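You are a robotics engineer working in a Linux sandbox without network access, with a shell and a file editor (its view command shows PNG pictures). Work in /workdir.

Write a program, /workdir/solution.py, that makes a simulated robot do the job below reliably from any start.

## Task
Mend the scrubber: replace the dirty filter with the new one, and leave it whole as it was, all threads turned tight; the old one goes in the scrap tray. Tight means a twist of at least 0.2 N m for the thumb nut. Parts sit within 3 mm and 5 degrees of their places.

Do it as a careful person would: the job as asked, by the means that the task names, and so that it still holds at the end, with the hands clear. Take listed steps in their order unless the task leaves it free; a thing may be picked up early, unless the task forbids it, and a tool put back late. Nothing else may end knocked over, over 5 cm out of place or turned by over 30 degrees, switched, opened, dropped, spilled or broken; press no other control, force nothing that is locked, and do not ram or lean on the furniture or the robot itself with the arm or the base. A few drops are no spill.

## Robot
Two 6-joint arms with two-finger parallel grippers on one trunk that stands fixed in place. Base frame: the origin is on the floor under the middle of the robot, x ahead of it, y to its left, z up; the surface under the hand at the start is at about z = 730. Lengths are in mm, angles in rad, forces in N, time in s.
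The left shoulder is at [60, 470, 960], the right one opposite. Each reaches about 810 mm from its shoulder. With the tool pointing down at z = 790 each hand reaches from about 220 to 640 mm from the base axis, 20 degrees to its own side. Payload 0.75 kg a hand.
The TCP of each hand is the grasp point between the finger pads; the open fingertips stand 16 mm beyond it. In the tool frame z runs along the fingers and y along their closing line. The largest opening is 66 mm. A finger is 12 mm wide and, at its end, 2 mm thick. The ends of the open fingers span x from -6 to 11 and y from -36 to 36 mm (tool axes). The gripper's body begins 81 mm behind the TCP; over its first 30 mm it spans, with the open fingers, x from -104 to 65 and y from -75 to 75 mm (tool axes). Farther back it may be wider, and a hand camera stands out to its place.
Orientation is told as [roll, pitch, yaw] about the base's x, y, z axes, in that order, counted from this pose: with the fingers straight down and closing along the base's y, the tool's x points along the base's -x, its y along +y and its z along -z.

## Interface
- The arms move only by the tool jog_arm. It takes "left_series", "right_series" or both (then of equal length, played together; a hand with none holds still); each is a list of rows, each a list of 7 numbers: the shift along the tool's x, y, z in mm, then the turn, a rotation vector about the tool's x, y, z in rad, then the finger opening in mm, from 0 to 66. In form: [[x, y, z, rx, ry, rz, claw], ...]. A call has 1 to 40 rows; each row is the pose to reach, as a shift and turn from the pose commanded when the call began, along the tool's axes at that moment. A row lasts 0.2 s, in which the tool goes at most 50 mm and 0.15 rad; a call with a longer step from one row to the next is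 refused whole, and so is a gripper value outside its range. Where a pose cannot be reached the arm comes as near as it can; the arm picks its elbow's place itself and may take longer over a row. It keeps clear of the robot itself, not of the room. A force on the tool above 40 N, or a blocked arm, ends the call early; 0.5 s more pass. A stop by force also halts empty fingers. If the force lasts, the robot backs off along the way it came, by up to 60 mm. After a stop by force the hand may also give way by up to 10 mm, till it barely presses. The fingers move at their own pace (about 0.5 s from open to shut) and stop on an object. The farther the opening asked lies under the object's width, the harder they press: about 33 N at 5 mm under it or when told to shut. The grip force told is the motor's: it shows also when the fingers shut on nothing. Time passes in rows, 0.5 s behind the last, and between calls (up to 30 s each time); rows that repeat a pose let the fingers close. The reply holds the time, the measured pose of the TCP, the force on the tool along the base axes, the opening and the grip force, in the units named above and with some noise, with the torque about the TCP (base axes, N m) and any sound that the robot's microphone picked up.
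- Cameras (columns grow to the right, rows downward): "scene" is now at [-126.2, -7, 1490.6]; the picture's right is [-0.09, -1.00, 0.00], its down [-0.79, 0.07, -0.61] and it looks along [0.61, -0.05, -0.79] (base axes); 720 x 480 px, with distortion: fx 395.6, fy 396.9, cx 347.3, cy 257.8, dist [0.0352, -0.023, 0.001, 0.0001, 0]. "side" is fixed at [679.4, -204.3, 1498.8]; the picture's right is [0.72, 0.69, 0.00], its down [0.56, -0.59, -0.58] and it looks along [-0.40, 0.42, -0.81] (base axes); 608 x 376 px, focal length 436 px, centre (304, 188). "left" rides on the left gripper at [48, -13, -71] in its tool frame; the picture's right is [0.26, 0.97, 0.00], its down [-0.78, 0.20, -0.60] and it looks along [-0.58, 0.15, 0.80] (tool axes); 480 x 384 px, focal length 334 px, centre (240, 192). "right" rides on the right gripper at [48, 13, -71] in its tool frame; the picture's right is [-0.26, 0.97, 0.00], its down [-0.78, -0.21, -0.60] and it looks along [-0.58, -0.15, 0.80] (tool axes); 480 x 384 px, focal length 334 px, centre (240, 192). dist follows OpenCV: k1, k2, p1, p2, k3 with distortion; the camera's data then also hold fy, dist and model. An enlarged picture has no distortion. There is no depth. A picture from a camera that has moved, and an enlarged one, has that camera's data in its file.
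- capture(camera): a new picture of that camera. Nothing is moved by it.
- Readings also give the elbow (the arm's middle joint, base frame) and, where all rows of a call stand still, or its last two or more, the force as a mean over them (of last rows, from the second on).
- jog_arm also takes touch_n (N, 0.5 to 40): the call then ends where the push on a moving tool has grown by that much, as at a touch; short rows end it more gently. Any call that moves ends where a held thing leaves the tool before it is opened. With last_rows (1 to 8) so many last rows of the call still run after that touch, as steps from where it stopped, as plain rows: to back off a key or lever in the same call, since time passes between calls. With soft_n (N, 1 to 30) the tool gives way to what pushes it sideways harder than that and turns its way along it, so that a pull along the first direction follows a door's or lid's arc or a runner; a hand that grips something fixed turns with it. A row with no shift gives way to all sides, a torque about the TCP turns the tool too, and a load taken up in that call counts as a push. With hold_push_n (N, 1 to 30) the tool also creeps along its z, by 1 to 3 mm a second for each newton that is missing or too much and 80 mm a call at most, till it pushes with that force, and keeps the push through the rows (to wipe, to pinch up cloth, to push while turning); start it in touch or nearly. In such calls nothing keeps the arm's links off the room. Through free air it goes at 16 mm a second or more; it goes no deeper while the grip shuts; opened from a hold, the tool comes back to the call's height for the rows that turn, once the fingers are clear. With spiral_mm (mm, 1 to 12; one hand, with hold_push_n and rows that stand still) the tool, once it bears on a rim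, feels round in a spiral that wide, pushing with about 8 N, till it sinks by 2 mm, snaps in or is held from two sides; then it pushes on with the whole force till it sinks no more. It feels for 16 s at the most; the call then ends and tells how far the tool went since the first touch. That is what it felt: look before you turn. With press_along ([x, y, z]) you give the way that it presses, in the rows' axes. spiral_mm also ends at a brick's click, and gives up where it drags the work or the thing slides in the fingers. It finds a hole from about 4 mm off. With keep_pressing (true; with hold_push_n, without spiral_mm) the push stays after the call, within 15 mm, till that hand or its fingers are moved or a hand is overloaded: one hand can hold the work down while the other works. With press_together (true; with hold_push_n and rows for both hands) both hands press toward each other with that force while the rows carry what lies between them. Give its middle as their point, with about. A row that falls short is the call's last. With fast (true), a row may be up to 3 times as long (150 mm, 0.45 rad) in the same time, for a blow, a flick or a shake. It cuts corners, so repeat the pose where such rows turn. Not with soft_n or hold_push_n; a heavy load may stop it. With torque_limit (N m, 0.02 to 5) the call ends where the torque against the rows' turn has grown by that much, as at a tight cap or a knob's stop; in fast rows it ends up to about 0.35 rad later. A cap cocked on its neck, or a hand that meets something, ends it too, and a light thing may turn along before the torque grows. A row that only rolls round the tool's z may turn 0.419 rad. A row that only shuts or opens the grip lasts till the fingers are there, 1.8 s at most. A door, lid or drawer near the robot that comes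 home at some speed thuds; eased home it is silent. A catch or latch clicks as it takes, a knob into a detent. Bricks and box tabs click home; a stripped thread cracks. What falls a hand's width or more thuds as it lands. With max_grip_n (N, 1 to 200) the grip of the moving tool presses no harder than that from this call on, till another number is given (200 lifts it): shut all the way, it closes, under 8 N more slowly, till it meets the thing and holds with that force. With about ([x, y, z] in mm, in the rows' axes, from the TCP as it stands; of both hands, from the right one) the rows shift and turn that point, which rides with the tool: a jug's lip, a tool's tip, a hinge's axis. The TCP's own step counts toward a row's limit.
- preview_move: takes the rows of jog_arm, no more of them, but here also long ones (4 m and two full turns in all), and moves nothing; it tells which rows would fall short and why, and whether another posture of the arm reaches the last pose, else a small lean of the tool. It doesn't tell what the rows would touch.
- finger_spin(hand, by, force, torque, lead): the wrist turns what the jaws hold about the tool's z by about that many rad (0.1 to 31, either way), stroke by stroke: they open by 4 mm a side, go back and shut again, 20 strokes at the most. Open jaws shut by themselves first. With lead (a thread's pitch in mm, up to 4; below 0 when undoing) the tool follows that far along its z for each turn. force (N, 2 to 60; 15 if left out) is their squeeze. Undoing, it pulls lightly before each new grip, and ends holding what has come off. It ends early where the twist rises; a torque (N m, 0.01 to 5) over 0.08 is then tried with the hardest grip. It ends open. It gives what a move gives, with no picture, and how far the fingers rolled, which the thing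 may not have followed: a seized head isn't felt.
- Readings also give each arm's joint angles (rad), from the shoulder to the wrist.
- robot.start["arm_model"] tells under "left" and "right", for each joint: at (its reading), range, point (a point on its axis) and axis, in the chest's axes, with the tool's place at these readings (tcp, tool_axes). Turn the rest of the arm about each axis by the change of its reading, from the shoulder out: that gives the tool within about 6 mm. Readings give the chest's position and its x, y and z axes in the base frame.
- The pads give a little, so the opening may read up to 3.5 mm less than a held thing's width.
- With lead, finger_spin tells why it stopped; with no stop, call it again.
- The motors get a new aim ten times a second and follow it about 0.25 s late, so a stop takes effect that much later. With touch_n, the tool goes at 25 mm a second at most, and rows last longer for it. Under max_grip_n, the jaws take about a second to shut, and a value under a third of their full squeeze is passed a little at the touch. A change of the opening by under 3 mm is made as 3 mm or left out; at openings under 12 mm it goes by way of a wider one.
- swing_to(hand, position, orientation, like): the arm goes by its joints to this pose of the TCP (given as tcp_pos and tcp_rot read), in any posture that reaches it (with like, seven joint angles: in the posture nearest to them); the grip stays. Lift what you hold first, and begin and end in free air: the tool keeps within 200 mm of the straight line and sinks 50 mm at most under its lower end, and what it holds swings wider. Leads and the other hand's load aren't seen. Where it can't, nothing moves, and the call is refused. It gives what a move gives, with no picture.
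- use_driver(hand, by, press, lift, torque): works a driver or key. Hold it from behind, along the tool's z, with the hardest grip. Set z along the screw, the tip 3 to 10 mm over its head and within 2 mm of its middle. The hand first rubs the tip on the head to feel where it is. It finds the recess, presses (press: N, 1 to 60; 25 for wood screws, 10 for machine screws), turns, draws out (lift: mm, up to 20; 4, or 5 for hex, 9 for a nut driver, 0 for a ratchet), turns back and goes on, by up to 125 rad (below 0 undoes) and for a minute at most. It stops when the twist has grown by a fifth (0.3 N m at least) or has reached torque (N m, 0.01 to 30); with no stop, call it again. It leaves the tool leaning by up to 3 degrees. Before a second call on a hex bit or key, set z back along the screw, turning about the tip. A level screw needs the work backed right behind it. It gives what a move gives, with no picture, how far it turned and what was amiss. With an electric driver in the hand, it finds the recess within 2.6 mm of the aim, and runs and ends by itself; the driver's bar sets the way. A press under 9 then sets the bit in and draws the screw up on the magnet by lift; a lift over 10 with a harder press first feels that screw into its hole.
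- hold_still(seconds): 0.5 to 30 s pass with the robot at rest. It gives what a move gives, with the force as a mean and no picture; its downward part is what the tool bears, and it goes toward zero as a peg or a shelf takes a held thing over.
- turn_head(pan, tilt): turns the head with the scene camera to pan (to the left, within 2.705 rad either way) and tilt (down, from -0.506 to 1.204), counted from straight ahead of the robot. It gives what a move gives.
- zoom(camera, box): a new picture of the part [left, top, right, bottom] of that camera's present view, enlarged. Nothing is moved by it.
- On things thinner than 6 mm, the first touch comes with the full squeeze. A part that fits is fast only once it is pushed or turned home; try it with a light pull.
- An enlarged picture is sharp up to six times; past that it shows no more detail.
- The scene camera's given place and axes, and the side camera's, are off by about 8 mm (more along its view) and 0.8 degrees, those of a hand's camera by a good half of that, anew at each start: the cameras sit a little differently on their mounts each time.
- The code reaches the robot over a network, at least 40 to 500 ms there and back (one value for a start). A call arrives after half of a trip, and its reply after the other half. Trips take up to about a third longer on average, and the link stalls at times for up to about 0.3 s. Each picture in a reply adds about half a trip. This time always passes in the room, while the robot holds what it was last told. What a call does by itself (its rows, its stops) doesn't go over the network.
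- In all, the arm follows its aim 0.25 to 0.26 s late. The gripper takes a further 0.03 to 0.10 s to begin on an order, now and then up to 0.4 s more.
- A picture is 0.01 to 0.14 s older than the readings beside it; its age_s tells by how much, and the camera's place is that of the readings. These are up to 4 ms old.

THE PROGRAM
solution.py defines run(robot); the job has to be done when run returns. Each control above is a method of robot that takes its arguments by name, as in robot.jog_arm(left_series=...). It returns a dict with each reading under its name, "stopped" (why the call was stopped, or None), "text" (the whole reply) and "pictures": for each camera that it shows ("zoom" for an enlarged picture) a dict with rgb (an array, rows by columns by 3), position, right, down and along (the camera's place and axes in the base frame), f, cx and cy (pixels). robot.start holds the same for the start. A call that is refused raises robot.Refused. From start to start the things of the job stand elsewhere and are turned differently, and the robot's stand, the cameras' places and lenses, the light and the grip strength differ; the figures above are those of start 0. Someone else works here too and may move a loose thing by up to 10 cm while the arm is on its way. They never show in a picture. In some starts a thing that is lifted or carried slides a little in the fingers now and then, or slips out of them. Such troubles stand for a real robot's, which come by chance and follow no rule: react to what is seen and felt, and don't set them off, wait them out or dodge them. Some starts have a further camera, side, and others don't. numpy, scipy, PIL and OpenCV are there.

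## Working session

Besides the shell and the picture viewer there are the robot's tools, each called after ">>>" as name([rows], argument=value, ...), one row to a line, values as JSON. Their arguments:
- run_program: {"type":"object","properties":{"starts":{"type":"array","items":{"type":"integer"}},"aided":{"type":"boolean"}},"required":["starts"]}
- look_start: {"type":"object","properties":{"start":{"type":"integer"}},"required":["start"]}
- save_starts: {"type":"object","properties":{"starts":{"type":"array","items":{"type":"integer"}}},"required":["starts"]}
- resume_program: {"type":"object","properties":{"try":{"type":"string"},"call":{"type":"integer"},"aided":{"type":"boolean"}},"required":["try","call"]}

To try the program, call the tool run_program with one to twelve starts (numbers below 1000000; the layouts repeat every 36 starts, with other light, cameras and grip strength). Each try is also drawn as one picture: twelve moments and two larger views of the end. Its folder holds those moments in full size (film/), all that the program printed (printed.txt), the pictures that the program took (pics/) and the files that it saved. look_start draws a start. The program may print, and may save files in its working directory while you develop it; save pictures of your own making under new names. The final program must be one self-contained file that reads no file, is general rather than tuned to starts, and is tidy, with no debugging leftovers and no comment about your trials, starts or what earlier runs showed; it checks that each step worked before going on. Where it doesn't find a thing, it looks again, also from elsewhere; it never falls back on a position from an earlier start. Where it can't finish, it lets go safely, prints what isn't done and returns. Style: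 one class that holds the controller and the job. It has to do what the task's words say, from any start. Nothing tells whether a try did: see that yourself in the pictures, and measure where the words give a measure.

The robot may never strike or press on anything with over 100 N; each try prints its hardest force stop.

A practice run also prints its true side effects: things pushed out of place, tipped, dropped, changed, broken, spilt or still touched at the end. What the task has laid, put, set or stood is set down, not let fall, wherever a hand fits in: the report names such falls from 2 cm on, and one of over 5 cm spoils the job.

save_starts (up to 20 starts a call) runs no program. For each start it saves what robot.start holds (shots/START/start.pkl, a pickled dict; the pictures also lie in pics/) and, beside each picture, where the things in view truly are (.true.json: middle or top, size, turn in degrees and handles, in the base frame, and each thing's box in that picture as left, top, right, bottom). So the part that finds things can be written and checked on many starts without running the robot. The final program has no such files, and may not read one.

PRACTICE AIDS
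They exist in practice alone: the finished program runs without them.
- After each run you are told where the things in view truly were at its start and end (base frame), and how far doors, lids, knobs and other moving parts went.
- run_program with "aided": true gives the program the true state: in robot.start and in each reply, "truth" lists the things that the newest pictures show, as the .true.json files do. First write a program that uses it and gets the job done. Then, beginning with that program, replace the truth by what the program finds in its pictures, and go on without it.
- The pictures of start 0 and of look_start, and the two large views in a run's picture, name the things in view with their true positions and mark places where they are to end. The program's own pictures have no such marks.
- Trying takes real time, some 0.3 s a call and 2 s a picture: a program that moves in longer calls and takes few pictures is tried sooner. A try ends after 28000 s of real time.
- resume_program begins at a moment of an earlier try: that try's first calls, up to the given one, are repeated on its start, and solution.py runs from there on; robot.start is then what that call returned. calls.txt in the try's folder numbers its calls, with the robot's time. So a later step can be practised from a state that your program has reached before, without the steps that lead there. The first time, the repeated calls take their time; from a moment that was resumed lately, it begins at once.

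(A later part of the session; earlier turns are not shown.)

```bash
cd /workdir/dev && wc -l see.py cat.py ctl.py eye.py job.py devmain.py m.py && cat job.py
```

```text
  276 see.py
   56 cat.py
  308 ctl.py
  289 eye.py
  514 job.py
   91 devmain.py
    1 m.py
 1535 total
    # Room for the hands

    def room(self, points, skip):
        """How far these points keep from the robot, the leaflet, what is beside the board and all things but one."""
        local = apply(inv(self.scrubber.pose), points)
        x, y, z = local.T
        gaps = [np.maximum(points[:, 0] - 165, points[:, 2] - 850), 0.8 * (148 + 0.72 * z - y),
                np.maximum(285 - abs(x), z - 77), np.maximum(beyond(local, *BRACKETS), z - 8)]
        for thing in self.things:
            if thing is not skip and thing.pose is not None and not thing.lost:
                local = apply(inv(thing.pose), points)
                for *rim, _, top in self.shape_of(thing)['solids']:
                    aside = abs(beyond(local, *rim) + 1.5) - 1.5 if thing is self.tray else beyond(local, *rim)
                    gaps.append(np.maximum(aside, 2.5 * (local[:, 2] - top)))
        return np.min(gaps)

    def opening(self, thing):
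        return min(thing.width + 15, 66)

    def hold_for(self, thing, lean=0.0, along=0.0):
        """The tool's pose, in the thing's frame, that grips it."""
        tips = shift(along, 0, thing.height - thing.depth) @ hanging(0) @ frame(turn([0, lean, 0]))
        return tips @ shift(0 if thing.round else -3, 0, -TIP)

    def plan_grasp(self, thing):
        """Chooses the arm, the lean and the hold for a loose thing, and turns its noted pose to face that hand."""
        turns = [level(yaw) for yaw in np.arange(0, 6.2, np.pi / 4 if thing.round else np.pi)]
        hand, plans = hand_points(self.opening(thing)), []
        for lean in (0, 0.15, -0.15, 0.3, -0.3, 0.45, 0.6):
            for arm in self.arms:
                poses = [thing.pose @ turned for turned in turns]
                for pose in sorted(poses, key=lambda pose: abs(self.posture(arm, pose @ self.hold_for(thing, lean))[5])):
                    for along in (-PADS / 2,) if thing.round else (0, -14, 14):
                        hold = self.hold_for(thing, lean, along)
                        cost = self.shortfall(arm, pose @ hold) + 3 * max(4 - self.room(apply(pose @ hold, hand), thing), 0)
                        if cost == 0:
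                            thing.pose = pose
                            return arm, lean, hold
                        plans.append((cost + 10 * abs(lean), pose, (arm, lean, hold)))
        _, thing.pose, plan = min(plans, key=lambda entry: entry[0])
        return plan

    def free_place(self, arm, blocked):
        """A free place on the board for the hand's load, as near to its wish as can be, that the left hand reaches."""
        thing, points = arm.load, grid(180, 195, 7.5).reshape(-1, 3)
        hand, places = apply(inv(arm.held), hand_points(self.opening(thing))), []
        for point in sorted(points[points[:, 1] < 60], key=lambda point: np.linalg.norm(point[:2] - thing.wish)):
            for yaw in (0.5, 1, 0, -0.5):
                place = self.scrubber.pose @ level(yaw * np.pi, point)
                body = apply(place, skin(thing))
                if (np.linalg.norm(place[:2, 3] - self.left.points[0, :2]) > 580 or body[:, 0].min() < 212
                        or apply(inv(self.scrubber.pose), body)[:, 1].min() < -215
                        or any(np.linalg.norm((place - other)[:2, 3]) < 60 for other in blocked)
                        or self.in_tray(place, -20)):
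                    continue
                cost = 3 * max(16 - self.room(body, thing), 0)
                if cost < 30:
                    cost += 3 * max(10 - self.room(apply(place, hand), thing), 0)
                if cost < 30:
                    places.append((cost + self.shortfall(arm, place @ inv(arm.held)), place))
                    if places[-1][0] == 0:
                        return place
        if not places:
            raise RuntimeError(f'there is no room for the {thing.name}')
        return min(places, key=lambda entry: entry[0])[1]

    def in_tray(self, pose, margin):
        return self.tray.pose is not None and beyond((inv(self.tray.pose) @ pose)[:3, 3], *self.tray.face) < -margin

    # Taking and leaving

    def expect(self, done, otherwise):
        if not done:
            raise InterruptedError(otherwise)

    def open_for(self, arm, thing):
        arm.gap = arm.opening = self.opening(thing)

    def close_on(self, arm, thing, pose):
        """Grips the thing that stands at this pose and takes it as the hand's load."""
        self.expect(abs(self.grip(arm, 0) + 1 - thing.width) < 4, f'the fingers did not close on the {thing.name}')
        arm.load, arm.held, thing.pose = thing, inv(self.tool(arm)) @ pose, None

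    def load_pose(self, arm):
        return self.tool(arm) @ arm.held

    def pick(self, thing):
        """Takes a loose thing with the hand that suits it best."""
        arm, lean, hold = self.plan_grasp(thing)
        self.rest(self.right if arm is self.left else self.left)
        self.open_for(arm, thing)
        self.travel(arm, shift(z=65) @ thing.pose @ shift(x=60 * lean - 30) @ hold)
        self.expect(self.look(arm, thing, FAR), f'the {thing.name} is no longer where it was')
        self.settle(arm, shift(z=26) @ thing.pose @ hold, 2, 4, 0.03)
        self.expect(self.look(arm, thing, NEAR), f'the {thing.name} is no longer where it was')
        self.settle(arm, shift(z=22) @ thing.pose @ hold, 2, 6, 0.03)
        self.move(arm, shift(z=1) @ thing.pose @ hold, pace=4, touch_n=25)
        self.expect(self.settle(arm, thing.pose @ hold, 1 if thing.round else 1.6, 2.2, 0.03, 0.03),
                    f'the fingers did not come round the {thing.name}')
        self.close_on(arm, thing, thing.pose)
        self.move(arm, shift(z=15) @ self.tool(arm), pace=5)
        self.check_hold(arm)
        return arm

    def set_down(self, arm, place):
        """Lowers the load onto a place and lets go; tells whether the way down was free."""
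        goal = place @ inv(arm.held)
        self.travel(arm, shift(z=34) @ goal)
        self.check_hold(arm)
        goal = place @ inv(arm.held)
        self.settle(arm, shift(z=30) @ goal, 3, 6, 0.04)
        for depth in (6, 12):
            self.lower(arm, shift(z=-depth) @ goal)
            if (self.load_pose(arm) - place)[2, 3] < depth / 2:
                self.let_go(arm)
                return True
        self.move(arm, shift(z=50) @ goal, pace=8)
        return False

    def let_go(self, arm):
        self.bear(arm, 0.5)
        self.open_for(arm, self.release(arm))
        self.grip(arm, arm.gap)
        self.move(arm, shift(z=34) @ self.tool(arm), pace=7)

    def set_aside(self, arm):
        """Sets the load down on a free place of the board."""
        thing, blocked = arm.load, []
        for _ in range(4):
            self.glance(self.tray, *[self.new] * (self.new is not thing and self.new not in self.layers))
            place = self.free_place(arm, blocked)
            if self.set_down(arm, place):
                self.expect(self.look(arm, thing, NEAR), f'the {thing.name} is not where it was set down')
                return
            blocked.append(place)
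        raise RuntimeError(f'the {thing.name} could not be set down')

    def scrap(self, arm):
        """Lays the load in the middle of the scrap tray."""
        thing = arm.load
        self.glance(self.tray)
        if self.tray.lost or self.tray.pose is None:
            self.search(self.tray)
        places = [self.tray.pose @ level(yaw, (0, 0, 4)) for yaw in (0, np.pi)]
        place = min(places, key=lambda place: self.shortfall(arm, place @ inv(arm.held)) + abs(self.posture(arm, place @ inv(arm.held))[5]))
        if not self.set_down(arm, place):
            self.tray.lost = True
            raise InterruptedError('something is in the way in the scrap tray')
        self.expect(self.look(arm, thing, NEAR), f'the {thing.name} is not where it was set down')
        if not self.look(arm, self.tray, FAR):
            self.search(self.tray)
        self.expect(self.in_tray(thing.pose, 25) and tilt_of(thing.pose) < 0.1, f'the {thing.name} does not lie in the scrap tray')

    # The layers

    def reseat(self, pose):
        """Takes the scrubber, which has ridden up on its brackets, by its top and slides it until it can drop between them."""
        arm = self.left
        hold = shift(z=self.stack_top(self.layers) - self.fan.height) @ self.hold_for(self.fan)
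        self.open_for(arm, self.fan)
        self.travel(arm, pose @ shift(z=max(STUD_TOP - self.stack_top(self.layers), 0) + 24) @ hold)
        self.settle(arm, pose @ shift(z=20) @ hold, 1.5, 4)
        self.settle(arm, pose @ hold, 1.5, 2.5)
        if abs(self.grip(arm, 0) + 1 - self.fan.width) < 4:
            downhill = 3.5 * pose[:2, 2] / max(np.hypot(*pose[:2, 2]), 0.05)
            place = level(yaw_of(self.scrubber.pose), (*self.scrubber.pose[:2, 3] + downhill, pose[2, 3]))
            self.move(arm, place @ inv(level(yaw_of(pose), pose[:3, 3])) @ self.tool(arm), pace=2)
        self.bear(arm, 0.5)
        self.grip(arm, arm.opening)
        self.move(arm, shift(z=34) @ self.tool(arm), pace=7)

    def take_off(self, part):
        """Draws the top layer off the studs."""
        arm, hold = self.left, self.hold_for(part)
        self.rest(self.right)
        self.open_for(arm, part)
        tips = STUD_TOP - self.stack_top(self.layers)
        self.travel(arm, self.on_stack(z=tips + 36 - part.height) @ hold)
        self.sight(arm)
        self.settle(arm, self.on_stack(z=20 - part.height) @ hold, 1.5, 4, 0.02)
        if not self.sight(arm):
            self.expect(not self.sight_again(), 'the scrubber has shifted')
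            raise RuntimeError('the scrubber does not look as it should')
        self.settle(arm, self.on_stack(z=-part.height) @ hold, 1.0, 2)
        self.close_on(arm, part, self.on_stack(z=-part.height))
        self.layers.pop()
        self.check_hold(arm)
        self.draw_off(arm)
        self.check_hold(arm)
        return arm

    def height_on_studs(self, arm):
        return (inv(self.on_stack()) @ self.load_pose(arm))[2, 3]

    def draw_off(self, arm):
        """Lifts the layer in the hand along the studs until it is over their tips."""
        for _ in range(10):
            height = self.height_on_studs(arm)
            if height > STUD_TOP - self.stack_top(self.layers) + 6:
                return
            self.move(arm, self.on_stack(z=height + 14) @ inv(arm.held), pace=3)
        raise InterruptedError(f'the {arm.load.name} does not come off the studs')

    def sits_well(self, arm):
        """Whether the left hand holds its load straight and deep enough to fit it."""
        thing = arm.load
        off = self.hold_for(thing) @ arm.held
        return arm is self.left and tilt_of(off) < 0.1 and thing.depth + off[2, 3] > 2.5 and (not thing.round or abs(off[0, 3]) < 4)

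    def put_on(self, arm):
        """Finds the studs with the layer in the hand, slides it down them and leaves it on the stack."""
        part, tips = arm.load, STUD_TOP - self.stack_top(self.layers)

        def goal(z, aside=0j):
            return self.on_stack(z=z) @ shift(aside.real, aside.imag) @ inv(arm.held)

        self.travel(arm, goal(tips + 22))
        for aside in self.stud_shift + DABS:
            self.expect(self.check_hold(arm) and self.sits_well(arm), f'the {part.name} has slid in the fingers')
            self.dab(arm, goal(tips, aside), 12, 0.006)
            if self.height_on_studs(arm) < tips - 4:
                break
            self.lift(arm, goal(tips + 8)[2, 3])
        else:
            self.set_aside(arm)
            self.sight_again()
            raise InterruptedError(f'the {part.name} did not find the studs')
        entered = inv(self.on_stack()) @ self.load_pose(arm)
        aside = entered[0, 3] + 1j * entered[1, 3]
        for _ in range(6):
            if self.height_on_studs(arm) > 1.5:
                self.lower(arm, goal(max(self.height_on_studs(arm) - 22, -8), aside))
        self.check_hold(arm)
        if self.height_on_studs(arm) > 3:
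            self.draw_off(arm)
            raise InterruptedError(f'the {part.name} sticks on the studs')
        self.stud_shift = (self.stud_shift + aside) / 3
        self.let_go(arm)
        self.layers.append(part)
        if not (self.sight(arm) or self.sight_again()):
            self.layers.pop().lost = True
            raise InterruptedError(f'the {part.name} does not sit on the stack')
        part.pose = None

    # The nuts

    def over_nut(self, x, rise, reading, along=0.0):
        """The left tool's pose that grips a nut on a stud while the last joint has this reading."""
        pose = self.on_stack(x, rise) @ self.hold_for(self.nuts[0])
        return pose @ level(self.posture(self.left, pose)[5] - reading) @ shift(x=-along)

    def reach_nut(self, nut, reading):
        """Brings the open left hand over a nut that is on its stud."""
        arm = self.left
        self.rest(self.right)
        self.open_for(arm, nut)
        self.travel(arm, self.over_nut(nut.stud, nut.rise + 32, reading))
        self.sight(arm)
        self.settle(arm, self.over_nut(nut.stud, nut.rise + 14, reading), 2, 4)
        if not self.sight(arm):
            self.expect(not self.sight_again(), 'the scrubber has shifted')
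            raise RuntimeError('the scrubber does not look as it should')
        if self.nut_rise(nut) is None:
            nut.pose, nut.stud, nut.lost = self.on_stack(nut.stud), None, True
            raise InterruptedError(f'the {nut.name} is not on its stud')

    def grip_nut(self, nut, force, along):
        """Comes down round the nut and grips it above the fan, so far from the pads' edge that it can't be squeezed out."""
        arm = self.left
        for _ in range(5):
            self.bear(arm, 0.6)
            self.expect(self.settle(arm, self.over_nut(nut.stud, nut.rise + 0.8, arm.q[5], along), 1.1, 2.5, 0.1),
                        f'the hand did not come round the {nut.name}')
            self.expect(abs(self.grip(arm, 0, force) + 0.5 - nut.width) < 3, f'the fingers did not close on the {nut.name}')
            x, _, z = (inv(self.tool(arm)) @ self.on_stack(nut.stud, 6))[:3, 3]
            if abs(x - along) < 1.8 and z > TIP - 3.5:
                return
            self.grip(arm, self.opening(nut))
        raise InterruptedError(f'the {nut.name} does not come to the middle of the pads')

    def twirl(self, nut, to):
        """Turns the gripped nut until the last joint has this reading, and keeps count of its turns."""
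        arm, start = self.left, self.left.q[5]
        try:
            self.roll(arm, to)
        finally:
            nut.rise = max(nut.rise + (arm.q[5] - start) * PITCH / (2 * np.pi), 0)

    def stroke(self, nut, to):
        """Turns a loose nut with a light grip, which does not rock the scrubber; the hand keeps it from riding up."""
        self.grip_nut(nut, LIGHT, PADS / 2)
        self.bear(self.left, 1.0)
        self.twirl(nut, to)

    def turn_back(self, nut, reading):
        """Opens, turns back well clear of the fan, and tells how high the nut is seen to stand."""
        arm = self.left
        self.bear(arm, 0.3)
        self.grip(arm, self.opening(nut))
        self.lift(arm, self.over_nut(nut.stud, nut.rise + 7, reading)[2, 3])
        self.roll(arm, reading)
        rise = self.nut_rise(nut)
        self.expect(rise is not None, f'the {nut.name} is not seen on its stud')
        nut.rise = max(np.clip(nut.rise, rise - 1.6, rise + 1.6), 0)
        return rise

    def loosen(self, nut):
        self.grip_nut(nut, 200, PADS)
        self.bear(self.left, 1.5)
        self.twirl(nut, 0.9 - STROKE)
        if self.read(self.left, 'moment')[2] < -0.16:
            nut.rise = 0.0

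    def unscrew(self, nut):
        """Turns a nut off its stud and keeps it in the hand."""
        self.reach_nut(nut, -STROKE)
        for _ in range(20):
            if nut.rise < 0.1:
                self.loosen(nut)
            else:
                self.stroke(nut, min(STROKE, (THREAD + 0.6 - nut.rise) * 2 * np.pi / PITCH - STROKE))
            off = nut.rise > THREAD + 0.5
            self.turn_back(nut, 0 if off else -STROKE)
            if off and self.lift_off(nut):
                return self.left
        raise InterruptedError(f'the {nut.name} does not come off')

    def lift_off(self, nut):
        """Lifts an unscrewed nut from its stud; tells whether it came without the scrubber."""
        arm, x, nut.rise = self.left, nut.stud, THREAD
        self.grip_nut(nut, 200, PADS / 2)
        tool = self.tool(arm)
        arm.load, arm.held, nut.stud = nut, inv(tool) @ level(yaw_of(tool), self.on_stack(x, THREAD)[:3, 3]), None
        self.lift(arm, tool[2, 3] + 6)
        picture = self.snap(arm)
        self.check_hold(arm, picture)
        if self.sight(arm, picture):
            return True
        self.lower(arm, shift(z=-5) @ tool)
        arm.load, nut.stud, nut.rise = None, x, THREAD - 1
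        self.turn_back(nut, -STROKE)
        return False

    def start_nut(self, arm, x):
        """Sets the nut in the hand on a stud; a first touch beside the hole tells how deep the nut sits in the fingers."""
        nut, tip = arm.load, STUD_TOP - self.stack_top(self.layers)

        def goal(z, aside=0j):
            tool = self.over_nut(x, z, STROKE)
            return shift(*(self.on_stack(x, z) - tool @ arm.held)[:3, 3]) @ tool @ shift(aside.real, aside.imag)

        def measure(depth_doubt):
            picture = self.snap(arm)
            self.expect(self.check_hold(arm, picture, depth_doubt) and self.sits_well(arm), f'the {nut.name} has slid in the fingers')
            self.sight(arm, picture)

        self.travel(arm, goal(35))
        measure(2)
        self.settle(arm, goal(tip + 12), 2, 4)
        measure(2)
        self.dab(arm, goal(tip, 4j), 10, 0.1)
        measure(2)
        self.expect(abs(self.height_on_studs(arm) - tip) < 4, f'the {nut.name} did not meet its stud')
        eye = self.tool(arm) @ self.mount(arm)
        arm.held = inv(self.tool(arm)) @ at_height(nut, self.load_pose(arm), eye, self.on_stack(z=tip)[2, 3])
        for aside in np.r_[0, 0, 0.7 * DABS[:7]]:
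            self.lift(arm, self.tool(arm)[2, 3] + 8)
            self.dab(arm, goal(tip, aside), 10, 0.1)
            measure(0.03)
            *off, rise = (inv(self.on_stack(x)) @ self.load_pose(arm))[:3, 3]
            if tip - 4.5 < rise < tip - 1.5 and np.hypot(*off) < 2.5:
                arm.load, nut.stud, nut.rise = None, x, THREAD
                self.bear(arm, 1.5)
                self.twirl(nut, STROKE - 1.5)
                self.turn_back(nut, STROKE)
                return
        raise InterruptedError(f'the {nut.name} did not find its stud')

    def wrench(self, nut):
        """Turns a nut on with the full grip until the fingers slip a little; tells the twist that was reached."""
        arm, twists = self.left, [0, 0]
        self.grip_nut(nut, 200, PADS)
        self.bear(arm, 1.5)
        gap, height, end = self.read(arm, 'finger_gap'), self.tool(arm)[2, 3], arm.q[5] - 1.8
        while arm.q[5] > end and self.read(arm, 'finger_gap') > gap - 0.7 and self.tool(arm)[2, 3] < height + 3:
            self.play_rows(arm, [level(0.06 if max(twists) > FIRM else 0.2)] * 3)
            arm.aim[5] = arm.q[5]
            twists.append(self.read(arm, 'moment')[2])
            if max(twists[:-1]) <= FIRM < twists[-1]:
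                end = arm.q[5] - 0.33
        return np.convolve(twists, np.ones(3) / 3).max()

    def screw_down(self, nut):
        """Runs a started nut down to just over the fan, since a light grip would slip off there, and turns it tight twice over."""
        arm, twists = self.left, [0]
        for _ in range(22):
            if nut.rise > 0.15:
                self.stroke(nut, max(-STROKE, arm.q[5] - (nut.rise - 0.08) * 2 * np.pi / PITCH))
                self.turn_back(nut, STROKE)
                continue
            twist, nut.rise = self.wrench(nut), 0.0
            rise = self.turn_back(nut, STROKE)
            if twist < FIRM:
                continue
            if rise > 2.5:
                self.set_aside(self.unscrew(nut))
                raise InterruptedError(f'the {nut.name} bound on its thread')
            twists, nut.rise = sorted(twists + [twist]), 0.0
            if twists[-2] > TIGHT or len(twists) > 4 and twists[-1] > TIGHT:
                self.move(arm, shift(z=30) @ self.tool(arm), pace=7)
                return
        raise RuntimeError(f'the {nut.name} could not be turned tight')

    # The job

    def take(self, thing):
        """The arm that holds the thing, after taking it from wherever it is."""
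        for arm in self.arms:
            if arm.load is thing:
                return arm
        if thing.lost or thing.pose is None and not thing.stud and thing not in self.layers:
            self.search(thing)
        if thing.stud:
            return self.unscrew(thing)
        return self.take_off(thing) if thing in self.layers else self.pick(thing)

    def take_to_fit(self, thing):
        """Gets the thing straight into the left hand, by way of the board where that needs a new grip."""
        for _ in range(4):
            arm = self.take(thing)
            if self.sits_well(arm):
                return arm
            self.set_aside(arm)
        raise InterruptedError(f'the {thing.name} does not sit well in the hand')

    def fasten(self, nut, x):
        if nut.stud:
            self.reach_nut(nut, STROKE)
        else:
            self.start_nut(self.take_to_fit(nut), x)
        self.screw_down(nut)

    def prepare(self):
        for arm in self.arms:
            self.rest(arm)
        self.find_scrubber()
        self.tune_cameras()

    def finish(self):
        for thing in (self.old, self.tray):
            self.view(self.left, self.old.pose, 130)
            if not self.look(self.left, thing, FAR):
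                self.search(thing)
        if not self.in_tray(self.old.pose, 25):
            self.scrap(self.take(self.old))
        if not self.sight_again():
            raise RuntimeError('the scrubber does not look whole')
        for arm in self.arms:
            self.rest(arm)

    def steps(self):
        left, right = self.nuts
        return [('find the scrubber', self.prepare),
                ('take off the left nut', lambda: self.set_aside(self.take(left))),
                ('take off the right nut', lambda: self.set_aside(self.take(right))),
                ('take off the fan', lambda: self.set_aside(self.take(self.fan))),
                ('take off the cartridge', lambda: self.set_aside(self.take(self.cartridge))),
                ('lay the dirty filter in the scrap tray', lambda: self.scrap(self.take(self.old))),
                ('fit the new filter', lambda: self.put_on(self.take_to_fit(self.new))),
                ('fit the cartridge', lambda: self.put_on(self.take_to_fit(self.cartridge))),
                ('fit the fan', lambda: self.put_on(self.take_to_fit(self.fan))),
                ('tighten the left nut', lambda: self.fasten(left, -STUD)),
                ('tighten the right nut', lambda: self.fasten(right, STUD)),
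                ('check the work', self.finish)]

    def back_off(self):
        """Lifts the hands off the work; those without a load first let go of what they grip."""
        for arm in self.arms:
            if self.tool(arm)[2, 3] < self.state[26] + 135:
                if not arm.load and self.read(arm, 'finger_gap') > 20:
                    self.grip(arm, arm.opening)
                self.move(arm, shift(z=40) @ self.tool(arm), pace=4)

    def attempt(self, step):
        for tries in range(8):
            try:
                if tries:
                    self.back_off()
                    if not self.left.load and any(nut.stud for nut in self.nuts):
                        self.sight_again()
                return step()
            except InterruptedError as trouble:
                print(f'Trying again: {trouble}.')
        raise RuntimeError('it went wrong too often')

    def give_up(self):
        """Sets down what the hands hold and takes them out of the way."""
        for action in (self.back_off, lambda: [self.set_aside(arm) for arm in self.arms if arm.load],
                       lambda: [self.rest(arm) for arm in self.arms]):
            try:
                action()
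            except (InterruptedError, RuntimeError, self.robot.Refused) as trouble:
                print(f'While letting go: {trouble}.')

    def run(self):
        steps = self.steps()
        for index, (_, step) in enumerate(steps):
            try:
                self.attempt(step)
            except (RuntimeError, self.robot.Refused) as trouble:
                self.give_up()
                print(f'Stopped because {trouble}. Not done: {"; ".join(name for name, _ in steps[index:])}.')
                return
        print('The scrubber has its new filter, both nuts are tight and the dirty filter lies in the scrap tray.')
```

```bash
cd /workdir/dev && cat see.py cat.py
```

```text
from types import SimpleNamespace

import cv2
import numpy as np
from scipy.optimize import lsq_linear
from scipy.spatial.transform import Rotation


def turn(vector):
    return Rotation.from_rotvec(vector).as_matrix()


def turn_of(matrix):
    return Rotation.from_matrix(matrix).as_rotvec()


def frame(rotation=np.eye(3), position=(0, 0, 0)):
    pose = np.eye(4)
    pose[:3, :3], pose[:3, 3] = rotation, position
    return pose


def apply(pose, points):
    return np.asarray(points) @ pose[:3, :3].T + pose[:3, 3]


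inv = np.linalg.inv


def level(yaw, position=(0, 0, 0)):
    return frame(turn([0, 0, yaw]), position)


def shift(x=0.0, y=0.0, z=0.0):
    return frame(position=(x, y, z))


def hanging(yaw, position=(0, 0, 0)):
    """A pose of the tool with the fingers straight down."""
    return frame(turn([0, 0, yaw]) @ np.diag([-1.0, 1.0, -1.0]), position)


def yaw_of(pose):
    return np.arctan2(-pose[0, 1], pose[1, 1])


def tilt_of(pose):
    return np.arccos(np.clip(pose[2, 2], -1, 1))


def wrapped(angle, period=2 * np.pi):
    return (angle + period / 2) % period - period / 2


def misfit(goal, pose):
    """The shift and the turn that lead from the pose to the goal."""
    return np.r_[goal[:3, 3] - pose[:3, 3], turn_of(goal[:3, :3] @ pose[:3, :3].T)]


def nudged(pose, step):
    return frame(turn(step[3:]) @ pose[:3, :3], pose[:3, 3] + step[:3])


def camera_of(picture):
    axes = np.array([picture['right'], picture['down'], picture['along']]).T
    return frame(Rotation.from_matrix(axes).as_matrix(), picture['position'])


def pixels(picture, points):
    """Pixel indices of points given in the camera's frame."""
    flat = points[..., :2] / np.maximum(points[..., 2:], 1.0)
    return flat * picture['f'] + (picture['cx'] - 0.5, picture['cy'] - 0.5)


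def ring(x, a, b, r, z, step=2.0):
    """Points and tangents round a level, rounded rectangle of half sides a, b (a circle if a = b = r)."""
    rows = []
    for k in range(4):
        u, v = (b, a) if k % 2 else (a, b)
        n, m = int(2 * (v - r) / step), max(int(1.6 * r / step), 4 if r == a else 2)
        side = [(u, (v - r) * ((2 * i + 1) / n - 1), 0, 1) for i in range(n)]
        bend = [(u - r + r * np.cos(t), v - r + r * np.sin(t), -np.sin(t), np.cos(t))
                for t in (np.arange(m) + 0.5) * np.pi / 2 / m]
        rows += [((px + 1j * py) * 1j ** k + x, (tx + 1j * ty) * 1j ** k) for px, py, tx, ty in side + bend]
    p, t = np.array(rows).T
    return np.c_[p.real, p.imag, np.full(len(p), z), t.real, t.imag, np.zeros(len(p))]


def hidden(solids, points, eye):
    """Which points lie behind one of the solids as seen from the eye."""
    ray = eye - points
    ray /= np.linalg.norm(ray, axis=1)[:, None]
    q = points[:, None] + np.r_[0.6, 1.2, 2:30:1.5, 30:120:3][:, None] * ray[:, None]
    out = np.zeros(len(points), bool)
    for x, a, b, r, z0, z1 in solids:
        out |= ((beyond(q, x, a, b, r) < -0.1) & (q[..., 2] > z0 - 0.01) & (q[..., 2] < z1 - 0.01)).any(1)
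    return out


def outline(shape, eye):
    """The edges of a shape that show from the eye: rows of a point and its tangent."""
    levels = {s[:4] + (z,) for s in shape['solids'] for z in s[4:]} | set(shape['marks'])
    parts = [ring(*level) for level in sorted(levels)]
    for x, a, b, r, z0, z1 in shape['solids']:
        rim = ring(x, a, b, r, z0, 0.25)
        facing = (eye[0] - rim[:, 0]) * rim[:, 4] - (eye[1] - rim[:, 1]) * rim[:, 3] > 0
        for p in rim[facing != np.roll(facing, 1)]:
            parts += [[[p[0], p[1], z, 0, 0, 1]] for z in np.arange(z0 + 1, z1 - 0.5, 2)]
    edges = np.vstack(parts)
    return edges[~hidden(shape['solids'], edges[:, :3], eye)]


def in_view(picture, uv, margin=3):
    """Which pixels lie in the picture and are not masked."""
    h, w = picture['rgb'].shape[:2]
    inside = (uv[..., 0] > margin) & (uv[..., 0] < w - 1 - margin) & (uv[..., 1] > margin) & (uv[..., 1] < h - 1 - margin)
    if 'mask' in picture:
        inside &= ~picture['mask'][np.clip(uv[..., 1], 0, h - 1).astype(int), np.clip(uv[..., 0], 0, w - 1).astype(int)]
    return inside


def edge_gaps(picture, pose, edges, reach):
    """How far the picture's edges lie from the drawn ones, and how that changes with the pose."""
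    if 'soft' not in picture:
        picture['soft'] = cv2.GaussianBlur(picture['rgb'].astype(np.float32), (0, 0), 0.7)
    points = apply(pose, edges[:, :3])
    uv = pixels(picture, points)
    along = pixels(picture, points + 0.1 * edges[:, 3:] @ pose[:3, :3].T) - uv
    along /= np.linalg.norm(along, axis=1)[:, None] + 1e-9
    normal = along[:, ::-1] * (1, -1)
    steps = np.arange(-reach - 1.5, reach + 1.6, 0.5)
    line = uv[:, None] + steps[:, None] * normal[:, None]
    profile = sum(cv2.remap(picture['soft'], (line + k * along[:, None]).astype(np.float32), None, cv2.INTER_LINEAR,
                            borderMode=cv2.BORDER_REPLICATE) for k in (-1.2, 0, 1.2)) / 3
    slope, steps = np.linalg.norm(profile[:, 2:] - profile[:, :-2], axis=2), steps[1:-1]
    a, b, c = slope[:, :-2], slope[:, 1:-1], slope[:, 2:]
    merit = np.sqrt(b) * np.exp(-0.5 * (steps[1:-1] / (0.8 * reach)) ** 2) * ((b >= a) & (b >= c))
    i, k = np.arange(len(uv)), merit.argmax(1)
    a, b, c = a[i, k], b[i, k], c[i, k]
    gap = steps[k + 1] + 0.25 * (a - c) / np.minimum(a - 2 * b + c, -1e-6)
    seen = in_view(picture, uv)
    weight = seen * (merit[i, k] > 0) * np.clip((b - 2.5) / 6, 0, 1)
    grad = np.c_[normal, -(normal * points[:, :2]).sum(1) / points[:, 2]] * picture['f'] / points[:, 2:]
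    return np.where(weight > 0, gap, 0), weight, np.c_[grad, np.cross(points - pose[:3, 3], grad)], seen


def refine(picture, pose, edges, guess, spread, reaches=(6, 4, 3, 2, 2, 1.5)):
    """Fits a pose (camera's frame) to the picture's edges; spread holds the doubts of the guess in its own axes."""
    axes = np.kron(np.eye(2), guess[:3, :3])
    stiff = axes / np.square(spread) @ axes.T
    for reach in reaches:
        gap, weight, slope, seen = edge_gaps(picture, pose, edges, reach)
        step, noise = np.zeros(6), max(0.45, reach / 3.5)
        for _ in range(6):
            w = weight / (1 + ((gap - slope @ step) / (1.5 * noise)) ** 2) ** 2 / (2 * noise) ** 2
            firmness = slope.T @ (slope * w[:, None])
            step = np.linalg.solve(firmness + stiff, slope.T @ (w * gap) - stiff @ misfit(pose, guess))
        pose = nudged(pose, step)
    good = weight * np.exp(-((gap - slope @ step) / 0.8) ** 2)
    return SimpleNamespace(pose=pose, share=good.sum() / max(seen.sum(), 0.3 * len(seen)), good=good, edges=edges,
                           firmness=firmness)


def edge_field(picture, blur):
    """Local edge direction as a doubled angle, nearly independent of contrast."""
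    if picture.get('field') is None:
        image = cv2.GaussianBlur(np.sqrt(picture['rgb'].astype(np.float32) + 10), (0, 0), 1.0)
        g = cv2.Sobel(image, -1, 1, 0) + 1j * cv2.Sobel(image, -1, 0, 1)
        field = (g * g).sum(2) / ((abs(g) ** 2).sum(2) + 6.0)
        if 'mask' in picture:
            field[picture['mask']] = 0
        picture['field'] = np.dstack([field.real, field.imag]).astype(np.float32)
    return cv2.GaussianBlur(picture['field'], (0, 0), blur)


def rate(picture, field, rotations, positions, edges):
    """How well the edges agree with the picture for each of many poses (camera's frame)."""
    scores, (f, cx, cy) = [], (float(picture[key]) for key in ('f', 'cx', 'cy'))
    points, tangents = edges[:, :3].T.astype(np.float32), edges[:, 3:].T.astype(np.float32)
    for i in range(0, len(positions), 4000):
        turned = rotations[i:i + 4000].astype(np.float32)
        p, t = turned @ points + positions[i:i + 4000, :, None].astype(np.float32), turned @ tangents
        x, y = p[:, 0] / p[:, 2], p[:, 1] / p[:, 2]
        dx, dy = t[:, 0] - x * t[:, 2], t[:, 1] - y * t[:, 2]
        seen = cv2.remap(field, x * f + (cx - 0.5), y * f + (cy - 0.5), cv2.INTER_LINEAR)
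        scores.append(((seen[..., 0] * (dy * dy - dx * dx) - seen[..., 1] * 2 * dx * dy) / (dx * dx + dy * dy + 1e-6)).mean(1))
    return np.concatenate(scores)


def anneal(picture, pose, edges, spread, seed, count=1200):
    """Random search round a pose; spread holds the doubts along the thing's axes and about them, through its middle."""
    rng, spread = np.random.default_rng(seed), np.array(spread, float)
    scale = picture['f'] / np.linalg.norm(pose[:3, 3])
    edges, middle = edges[::max(1, len(edges) // 130)], edges[:, :3].mean(0)
    offsets = rng.normal(size=(3 * count, 6)) * spread
    jitter = max(spread[:3].max() * scale / 2.5, 2.5)
    share = 0.4
    while True:
        rotations = pose[:3, :3] @ turn(offsets[:, 3:])
        positions = apply(pose, offsets[:, :3] + middle) - rotations @ middle
        score = rate(picture, edge_field(picture, jitter), rotations, positions, edges)
        score -= 0.006 * score.max() * np.square(offsets / spread).sum(1)
        best = np.argsort(-score)[:count // 15]
        if jitter < 1.5:
            return [frame(rotations[i], positions[i]) for i in best[:12:4]]
        kept = offsets[rng.choice(best, count)]
        offsets = kept + 0.35 * (offsets[rng.choice(best, count)] - offsets[rng.choice(best, count)]) + rng.normal(size=(count, 6)) * spread * share * 0.3
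        jitter, share = jitter * 0.8, share * 0.8


def locate(picture, guess, shape, spread, enough=0.0):
    """The pose of a shape in the camera's frame, searched for round a guess, and anew while too few edges agree."""
    def fit_from(pose, *reaches):
        return refine(picture, pose, outline(shape, inv(pose)[:3, 3]), guess, spread, *reaches)

    best = fit_from(guess)
    for seed in range(6):
        pose, doubts = (best.pose, np.minimum(spread, 5)) if seed % 2 else (guess, spread)
        starts = anneal(picture, pose, outline(shape, inv(pose)[:3, 3]), doubts, seed)
        best = max(best, *map(fit_from, starts), key=lambda fit: fit.share)
        if best.share > enough:
            break
    return fit_from(best.pose, (3, 2, 1.5))


def beyond(points, x, a, b, r):
    """How far points lie outside a rounded rectangle, seen from above (below zero inside)."""
    u, v = abs(points[..., 0] - x) - a + r, abs(points[..., 1]) - b + r
    return np.hypot(np.maximum(u, 0), np.maximum(v, 0)) + np.minimum(np.maximum(u, v), 0) - r


def grid(a, b, step):
    """Level points round the origin, out to the half sides a and b."""
    x, y = np.meshgrid(np.arange(-(a // step), a // step + 1) * step, np.arange(-(b // step), b // step + 1) * step)
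    return np.dstack([x, y, 0 * x])


def likeness(tones, tone, slack):
    return np.exp(-0.5 * np.square((tones - tone) / slack).sum(-1))


def tones_on(picture, plane, half_sides):
    """Points on a plane (camera's frame), their tones counted from that of the wood, and which of them are in view."""
    points = grid(*half_sides, 2.0)
    uv = pixels(picture, apply(plane, points)).astype(np.float32)
    soft = cv2.GaussianBlur(picture['rgb'], (0, 0), 0.6 * picture['f'] / np.linalg.norm(plane[:3, 3]))
    logs, seen = np.log(cv2.remap(soft, uv, None, cv2.INTER_LINEAR) + 12.0), in_view(picture, uv)
    tones, wood = np.dstack([logs.mean(2), logs[..., 0] - logs[..., 1], logs[..., 1] - logs[..., 2]]), np.array(WOOD)
    for _ in range(3):
        weight = likeness(tones, wood, (0.4, 0.1, 0.1)) * seen + 1e-12
        wood = (tones * weight[..., None]).sum((0, 1)) / weight.sum()
    return points, tones - wood, seen


def coloured_spots(picture, plane, half_sides, thing, count=4):
    """Poses on a plane (camera's frame) where the picture has the colour and the pattern of the thing's top, with scores."""
    points, tones, seen = tones_on(picture, plane @ shift(z=thing.height), half_sides)
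    like = likeness(tones, thing.tone, (0.4, 0.17, 0.22)) * seen
    bare = np.maximum(like, likeness(tones, 0, (0.3, 0.1, 0.1)))

    def mean_over(patch, image=like):
        return cv2.filter2D(image.astype(np.float32), -1, patch / max(patch.sum(), 1), borderType=cv2.BORDER_CONSTANT)

    yaws, scores = np.arange(1 if thing.round else 18) * np.pi / 18, []
    for yaw in yaws:
        near = apply(level(-yaw), grid(thing.face[1] * 1.4 + 10, thing.face[1] * 1.4 + 10, 2.0))
        face, window = beyond(near, *thing.face), beyond(near, *thing.window)
        ends = [(face < -1) & (window > 1) & (side * near[..., 0] >= 0) for side in (-1, 1)]
        ends = [mean_over(end) / np.maximum(mean_over(end, seen), 0.6) for end in ends]
        scores.append(np.minimum(*ends) * (1 - mean_over(window < -2, bare)) * (1 - 0.7 * mean_over((face > 2) & (face < 10))))
    best, turns, spots = np.max(scores, 0), np.argmax(scores, 0), []
    for _ in range(count):
        at = np.unravel_index(best.argmax(), best.shape)
        spots.append((best[at], plane @ level(yaws[turns[at]], points[at])))
        best[np.linalg.norm(points - points[at], axis=2) < thing.width] = 0
    return spots


TABLE = 730
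STUD, STUD_TOP = 36, 92
PITCH, THREAD = 1.0, 6.0
BRACKETS = (0, 68, 50, 1)
WOOD = (4.6, 0.25, 0.26)
NEAR, FAR, ASKEW = (3, 3, 3, 0.02, 0.02, 0.04), (10, 10, 5, 0.03, 0.03, 0.1), (12, 12, 10, 0.25, 0.2, 0.15)
DABS = np.r_[0, 1.3 * np.exp(2j * np.pi * np.array([0, 3, 1, 4, 2, 5]) / 6), 2.6 * np.exp(2j * np.pi * np.arange(0, 30, 3) / 10)]
STROKE, LIGHT, PADS = 2.75, 10, 2.8
FIRM, TIGHT = 0.15, 0.2 + 0.045  # N m, with the friction of the last joint


def disc(r, x=0):
    return x, r, r, r


def catalogue():
    """The things of the job, each with its origin in the middle of its underside.

    An outline (x, a, b, r) is a rounded rectangle. A shape has solids (an outline between two heights) and marks (an
    outline at one height). A tone is a brightness and two tints, as logarithms and counted from the board's wood.
    A wish is the place, counted from the scrubber, where a thing is best set aside.
    """
    def thing(name, face, window, height, tone, solids, marks, share=0.5, depth=0, wish=None):
        return SimpleNamespace(name=name, face=face, window=window, height=height, tone=tone, share=share, depth=depth,
                               shape=dict(solids=solids, marks=marks), width=2 * face[2], round=face[1] == face[2],
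                               wish=wish, pose=None, lost=False, stud=None, rise=0.0)

    def slab(name, window, height, depth, tone, wish):
        marks = [(*mark, height) for mark in (window, disc(3.5, -STUD), disc(3.5, STUD))]
        return thing(name, block, window, height, tone, [(*block, 0, height)], marks, 0.5, depth, wish)

    def nut(name, wish):
        return thing(name, disc(12.5), disc(2), 13, (-0.25, 0.03, 0.76), [(*disc(12.5), 4, 13)], [(*disc(3.3), 13)], 0.3, 7.5, wish)

    block, pane, rim, orange = (0, 46, 27, 4), (0, 27, 23, 0.5), (0, 67, 51, 8), (0.04, 0.25, 0.76)
    slots = [(x, 2, 21, 0.5, 28) for x in range(-24, 25, 8)]
    return (thing('scrubber', block, disc(23), 84, orange, [(0, 56, 38, 4, 0, 4), (*block, 4, 28)], slots, 0.45),
            thing('scrap tray', rim, disc(1), 24, (-0.28, 1.0, -0.17), [(*rim, 0, 24)], [], 0.4),
            slab('dirty filter', pane, 18, 12, (0, -0.04, 0.08), (45, -135)),
            slab('new filter', pane, 18, 12, (0.8, -0.24, -0.24), (45, -135)),
            slab('cartridge', pane, 22, 14, (0, -0.24, -0.23), (-98, -112)),
            slab('fan', disc(23), 16, 10.5, orange, (-180, -112)),
            nut('left nut', (-30, -135)), nut('right nut', (-30, -90)))


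def at_height(thing, pose, eye, z):
    """The pose moved along the eye's line of sight to this height: a small thing's size tells its distance badly."""
    ray = apply(pose, (0, 0, thing.height)) - eye[:3, 3]
    return shift(*ray * (z - pose[2, 3]) / ray[2]) @ pose


def skin(thing):
    """Points round the bottom and the top of a thing."""
    return np.vstack([ring(*thing.face, z, 8.0)[:, :3] for z in (0, thing.height)])
```

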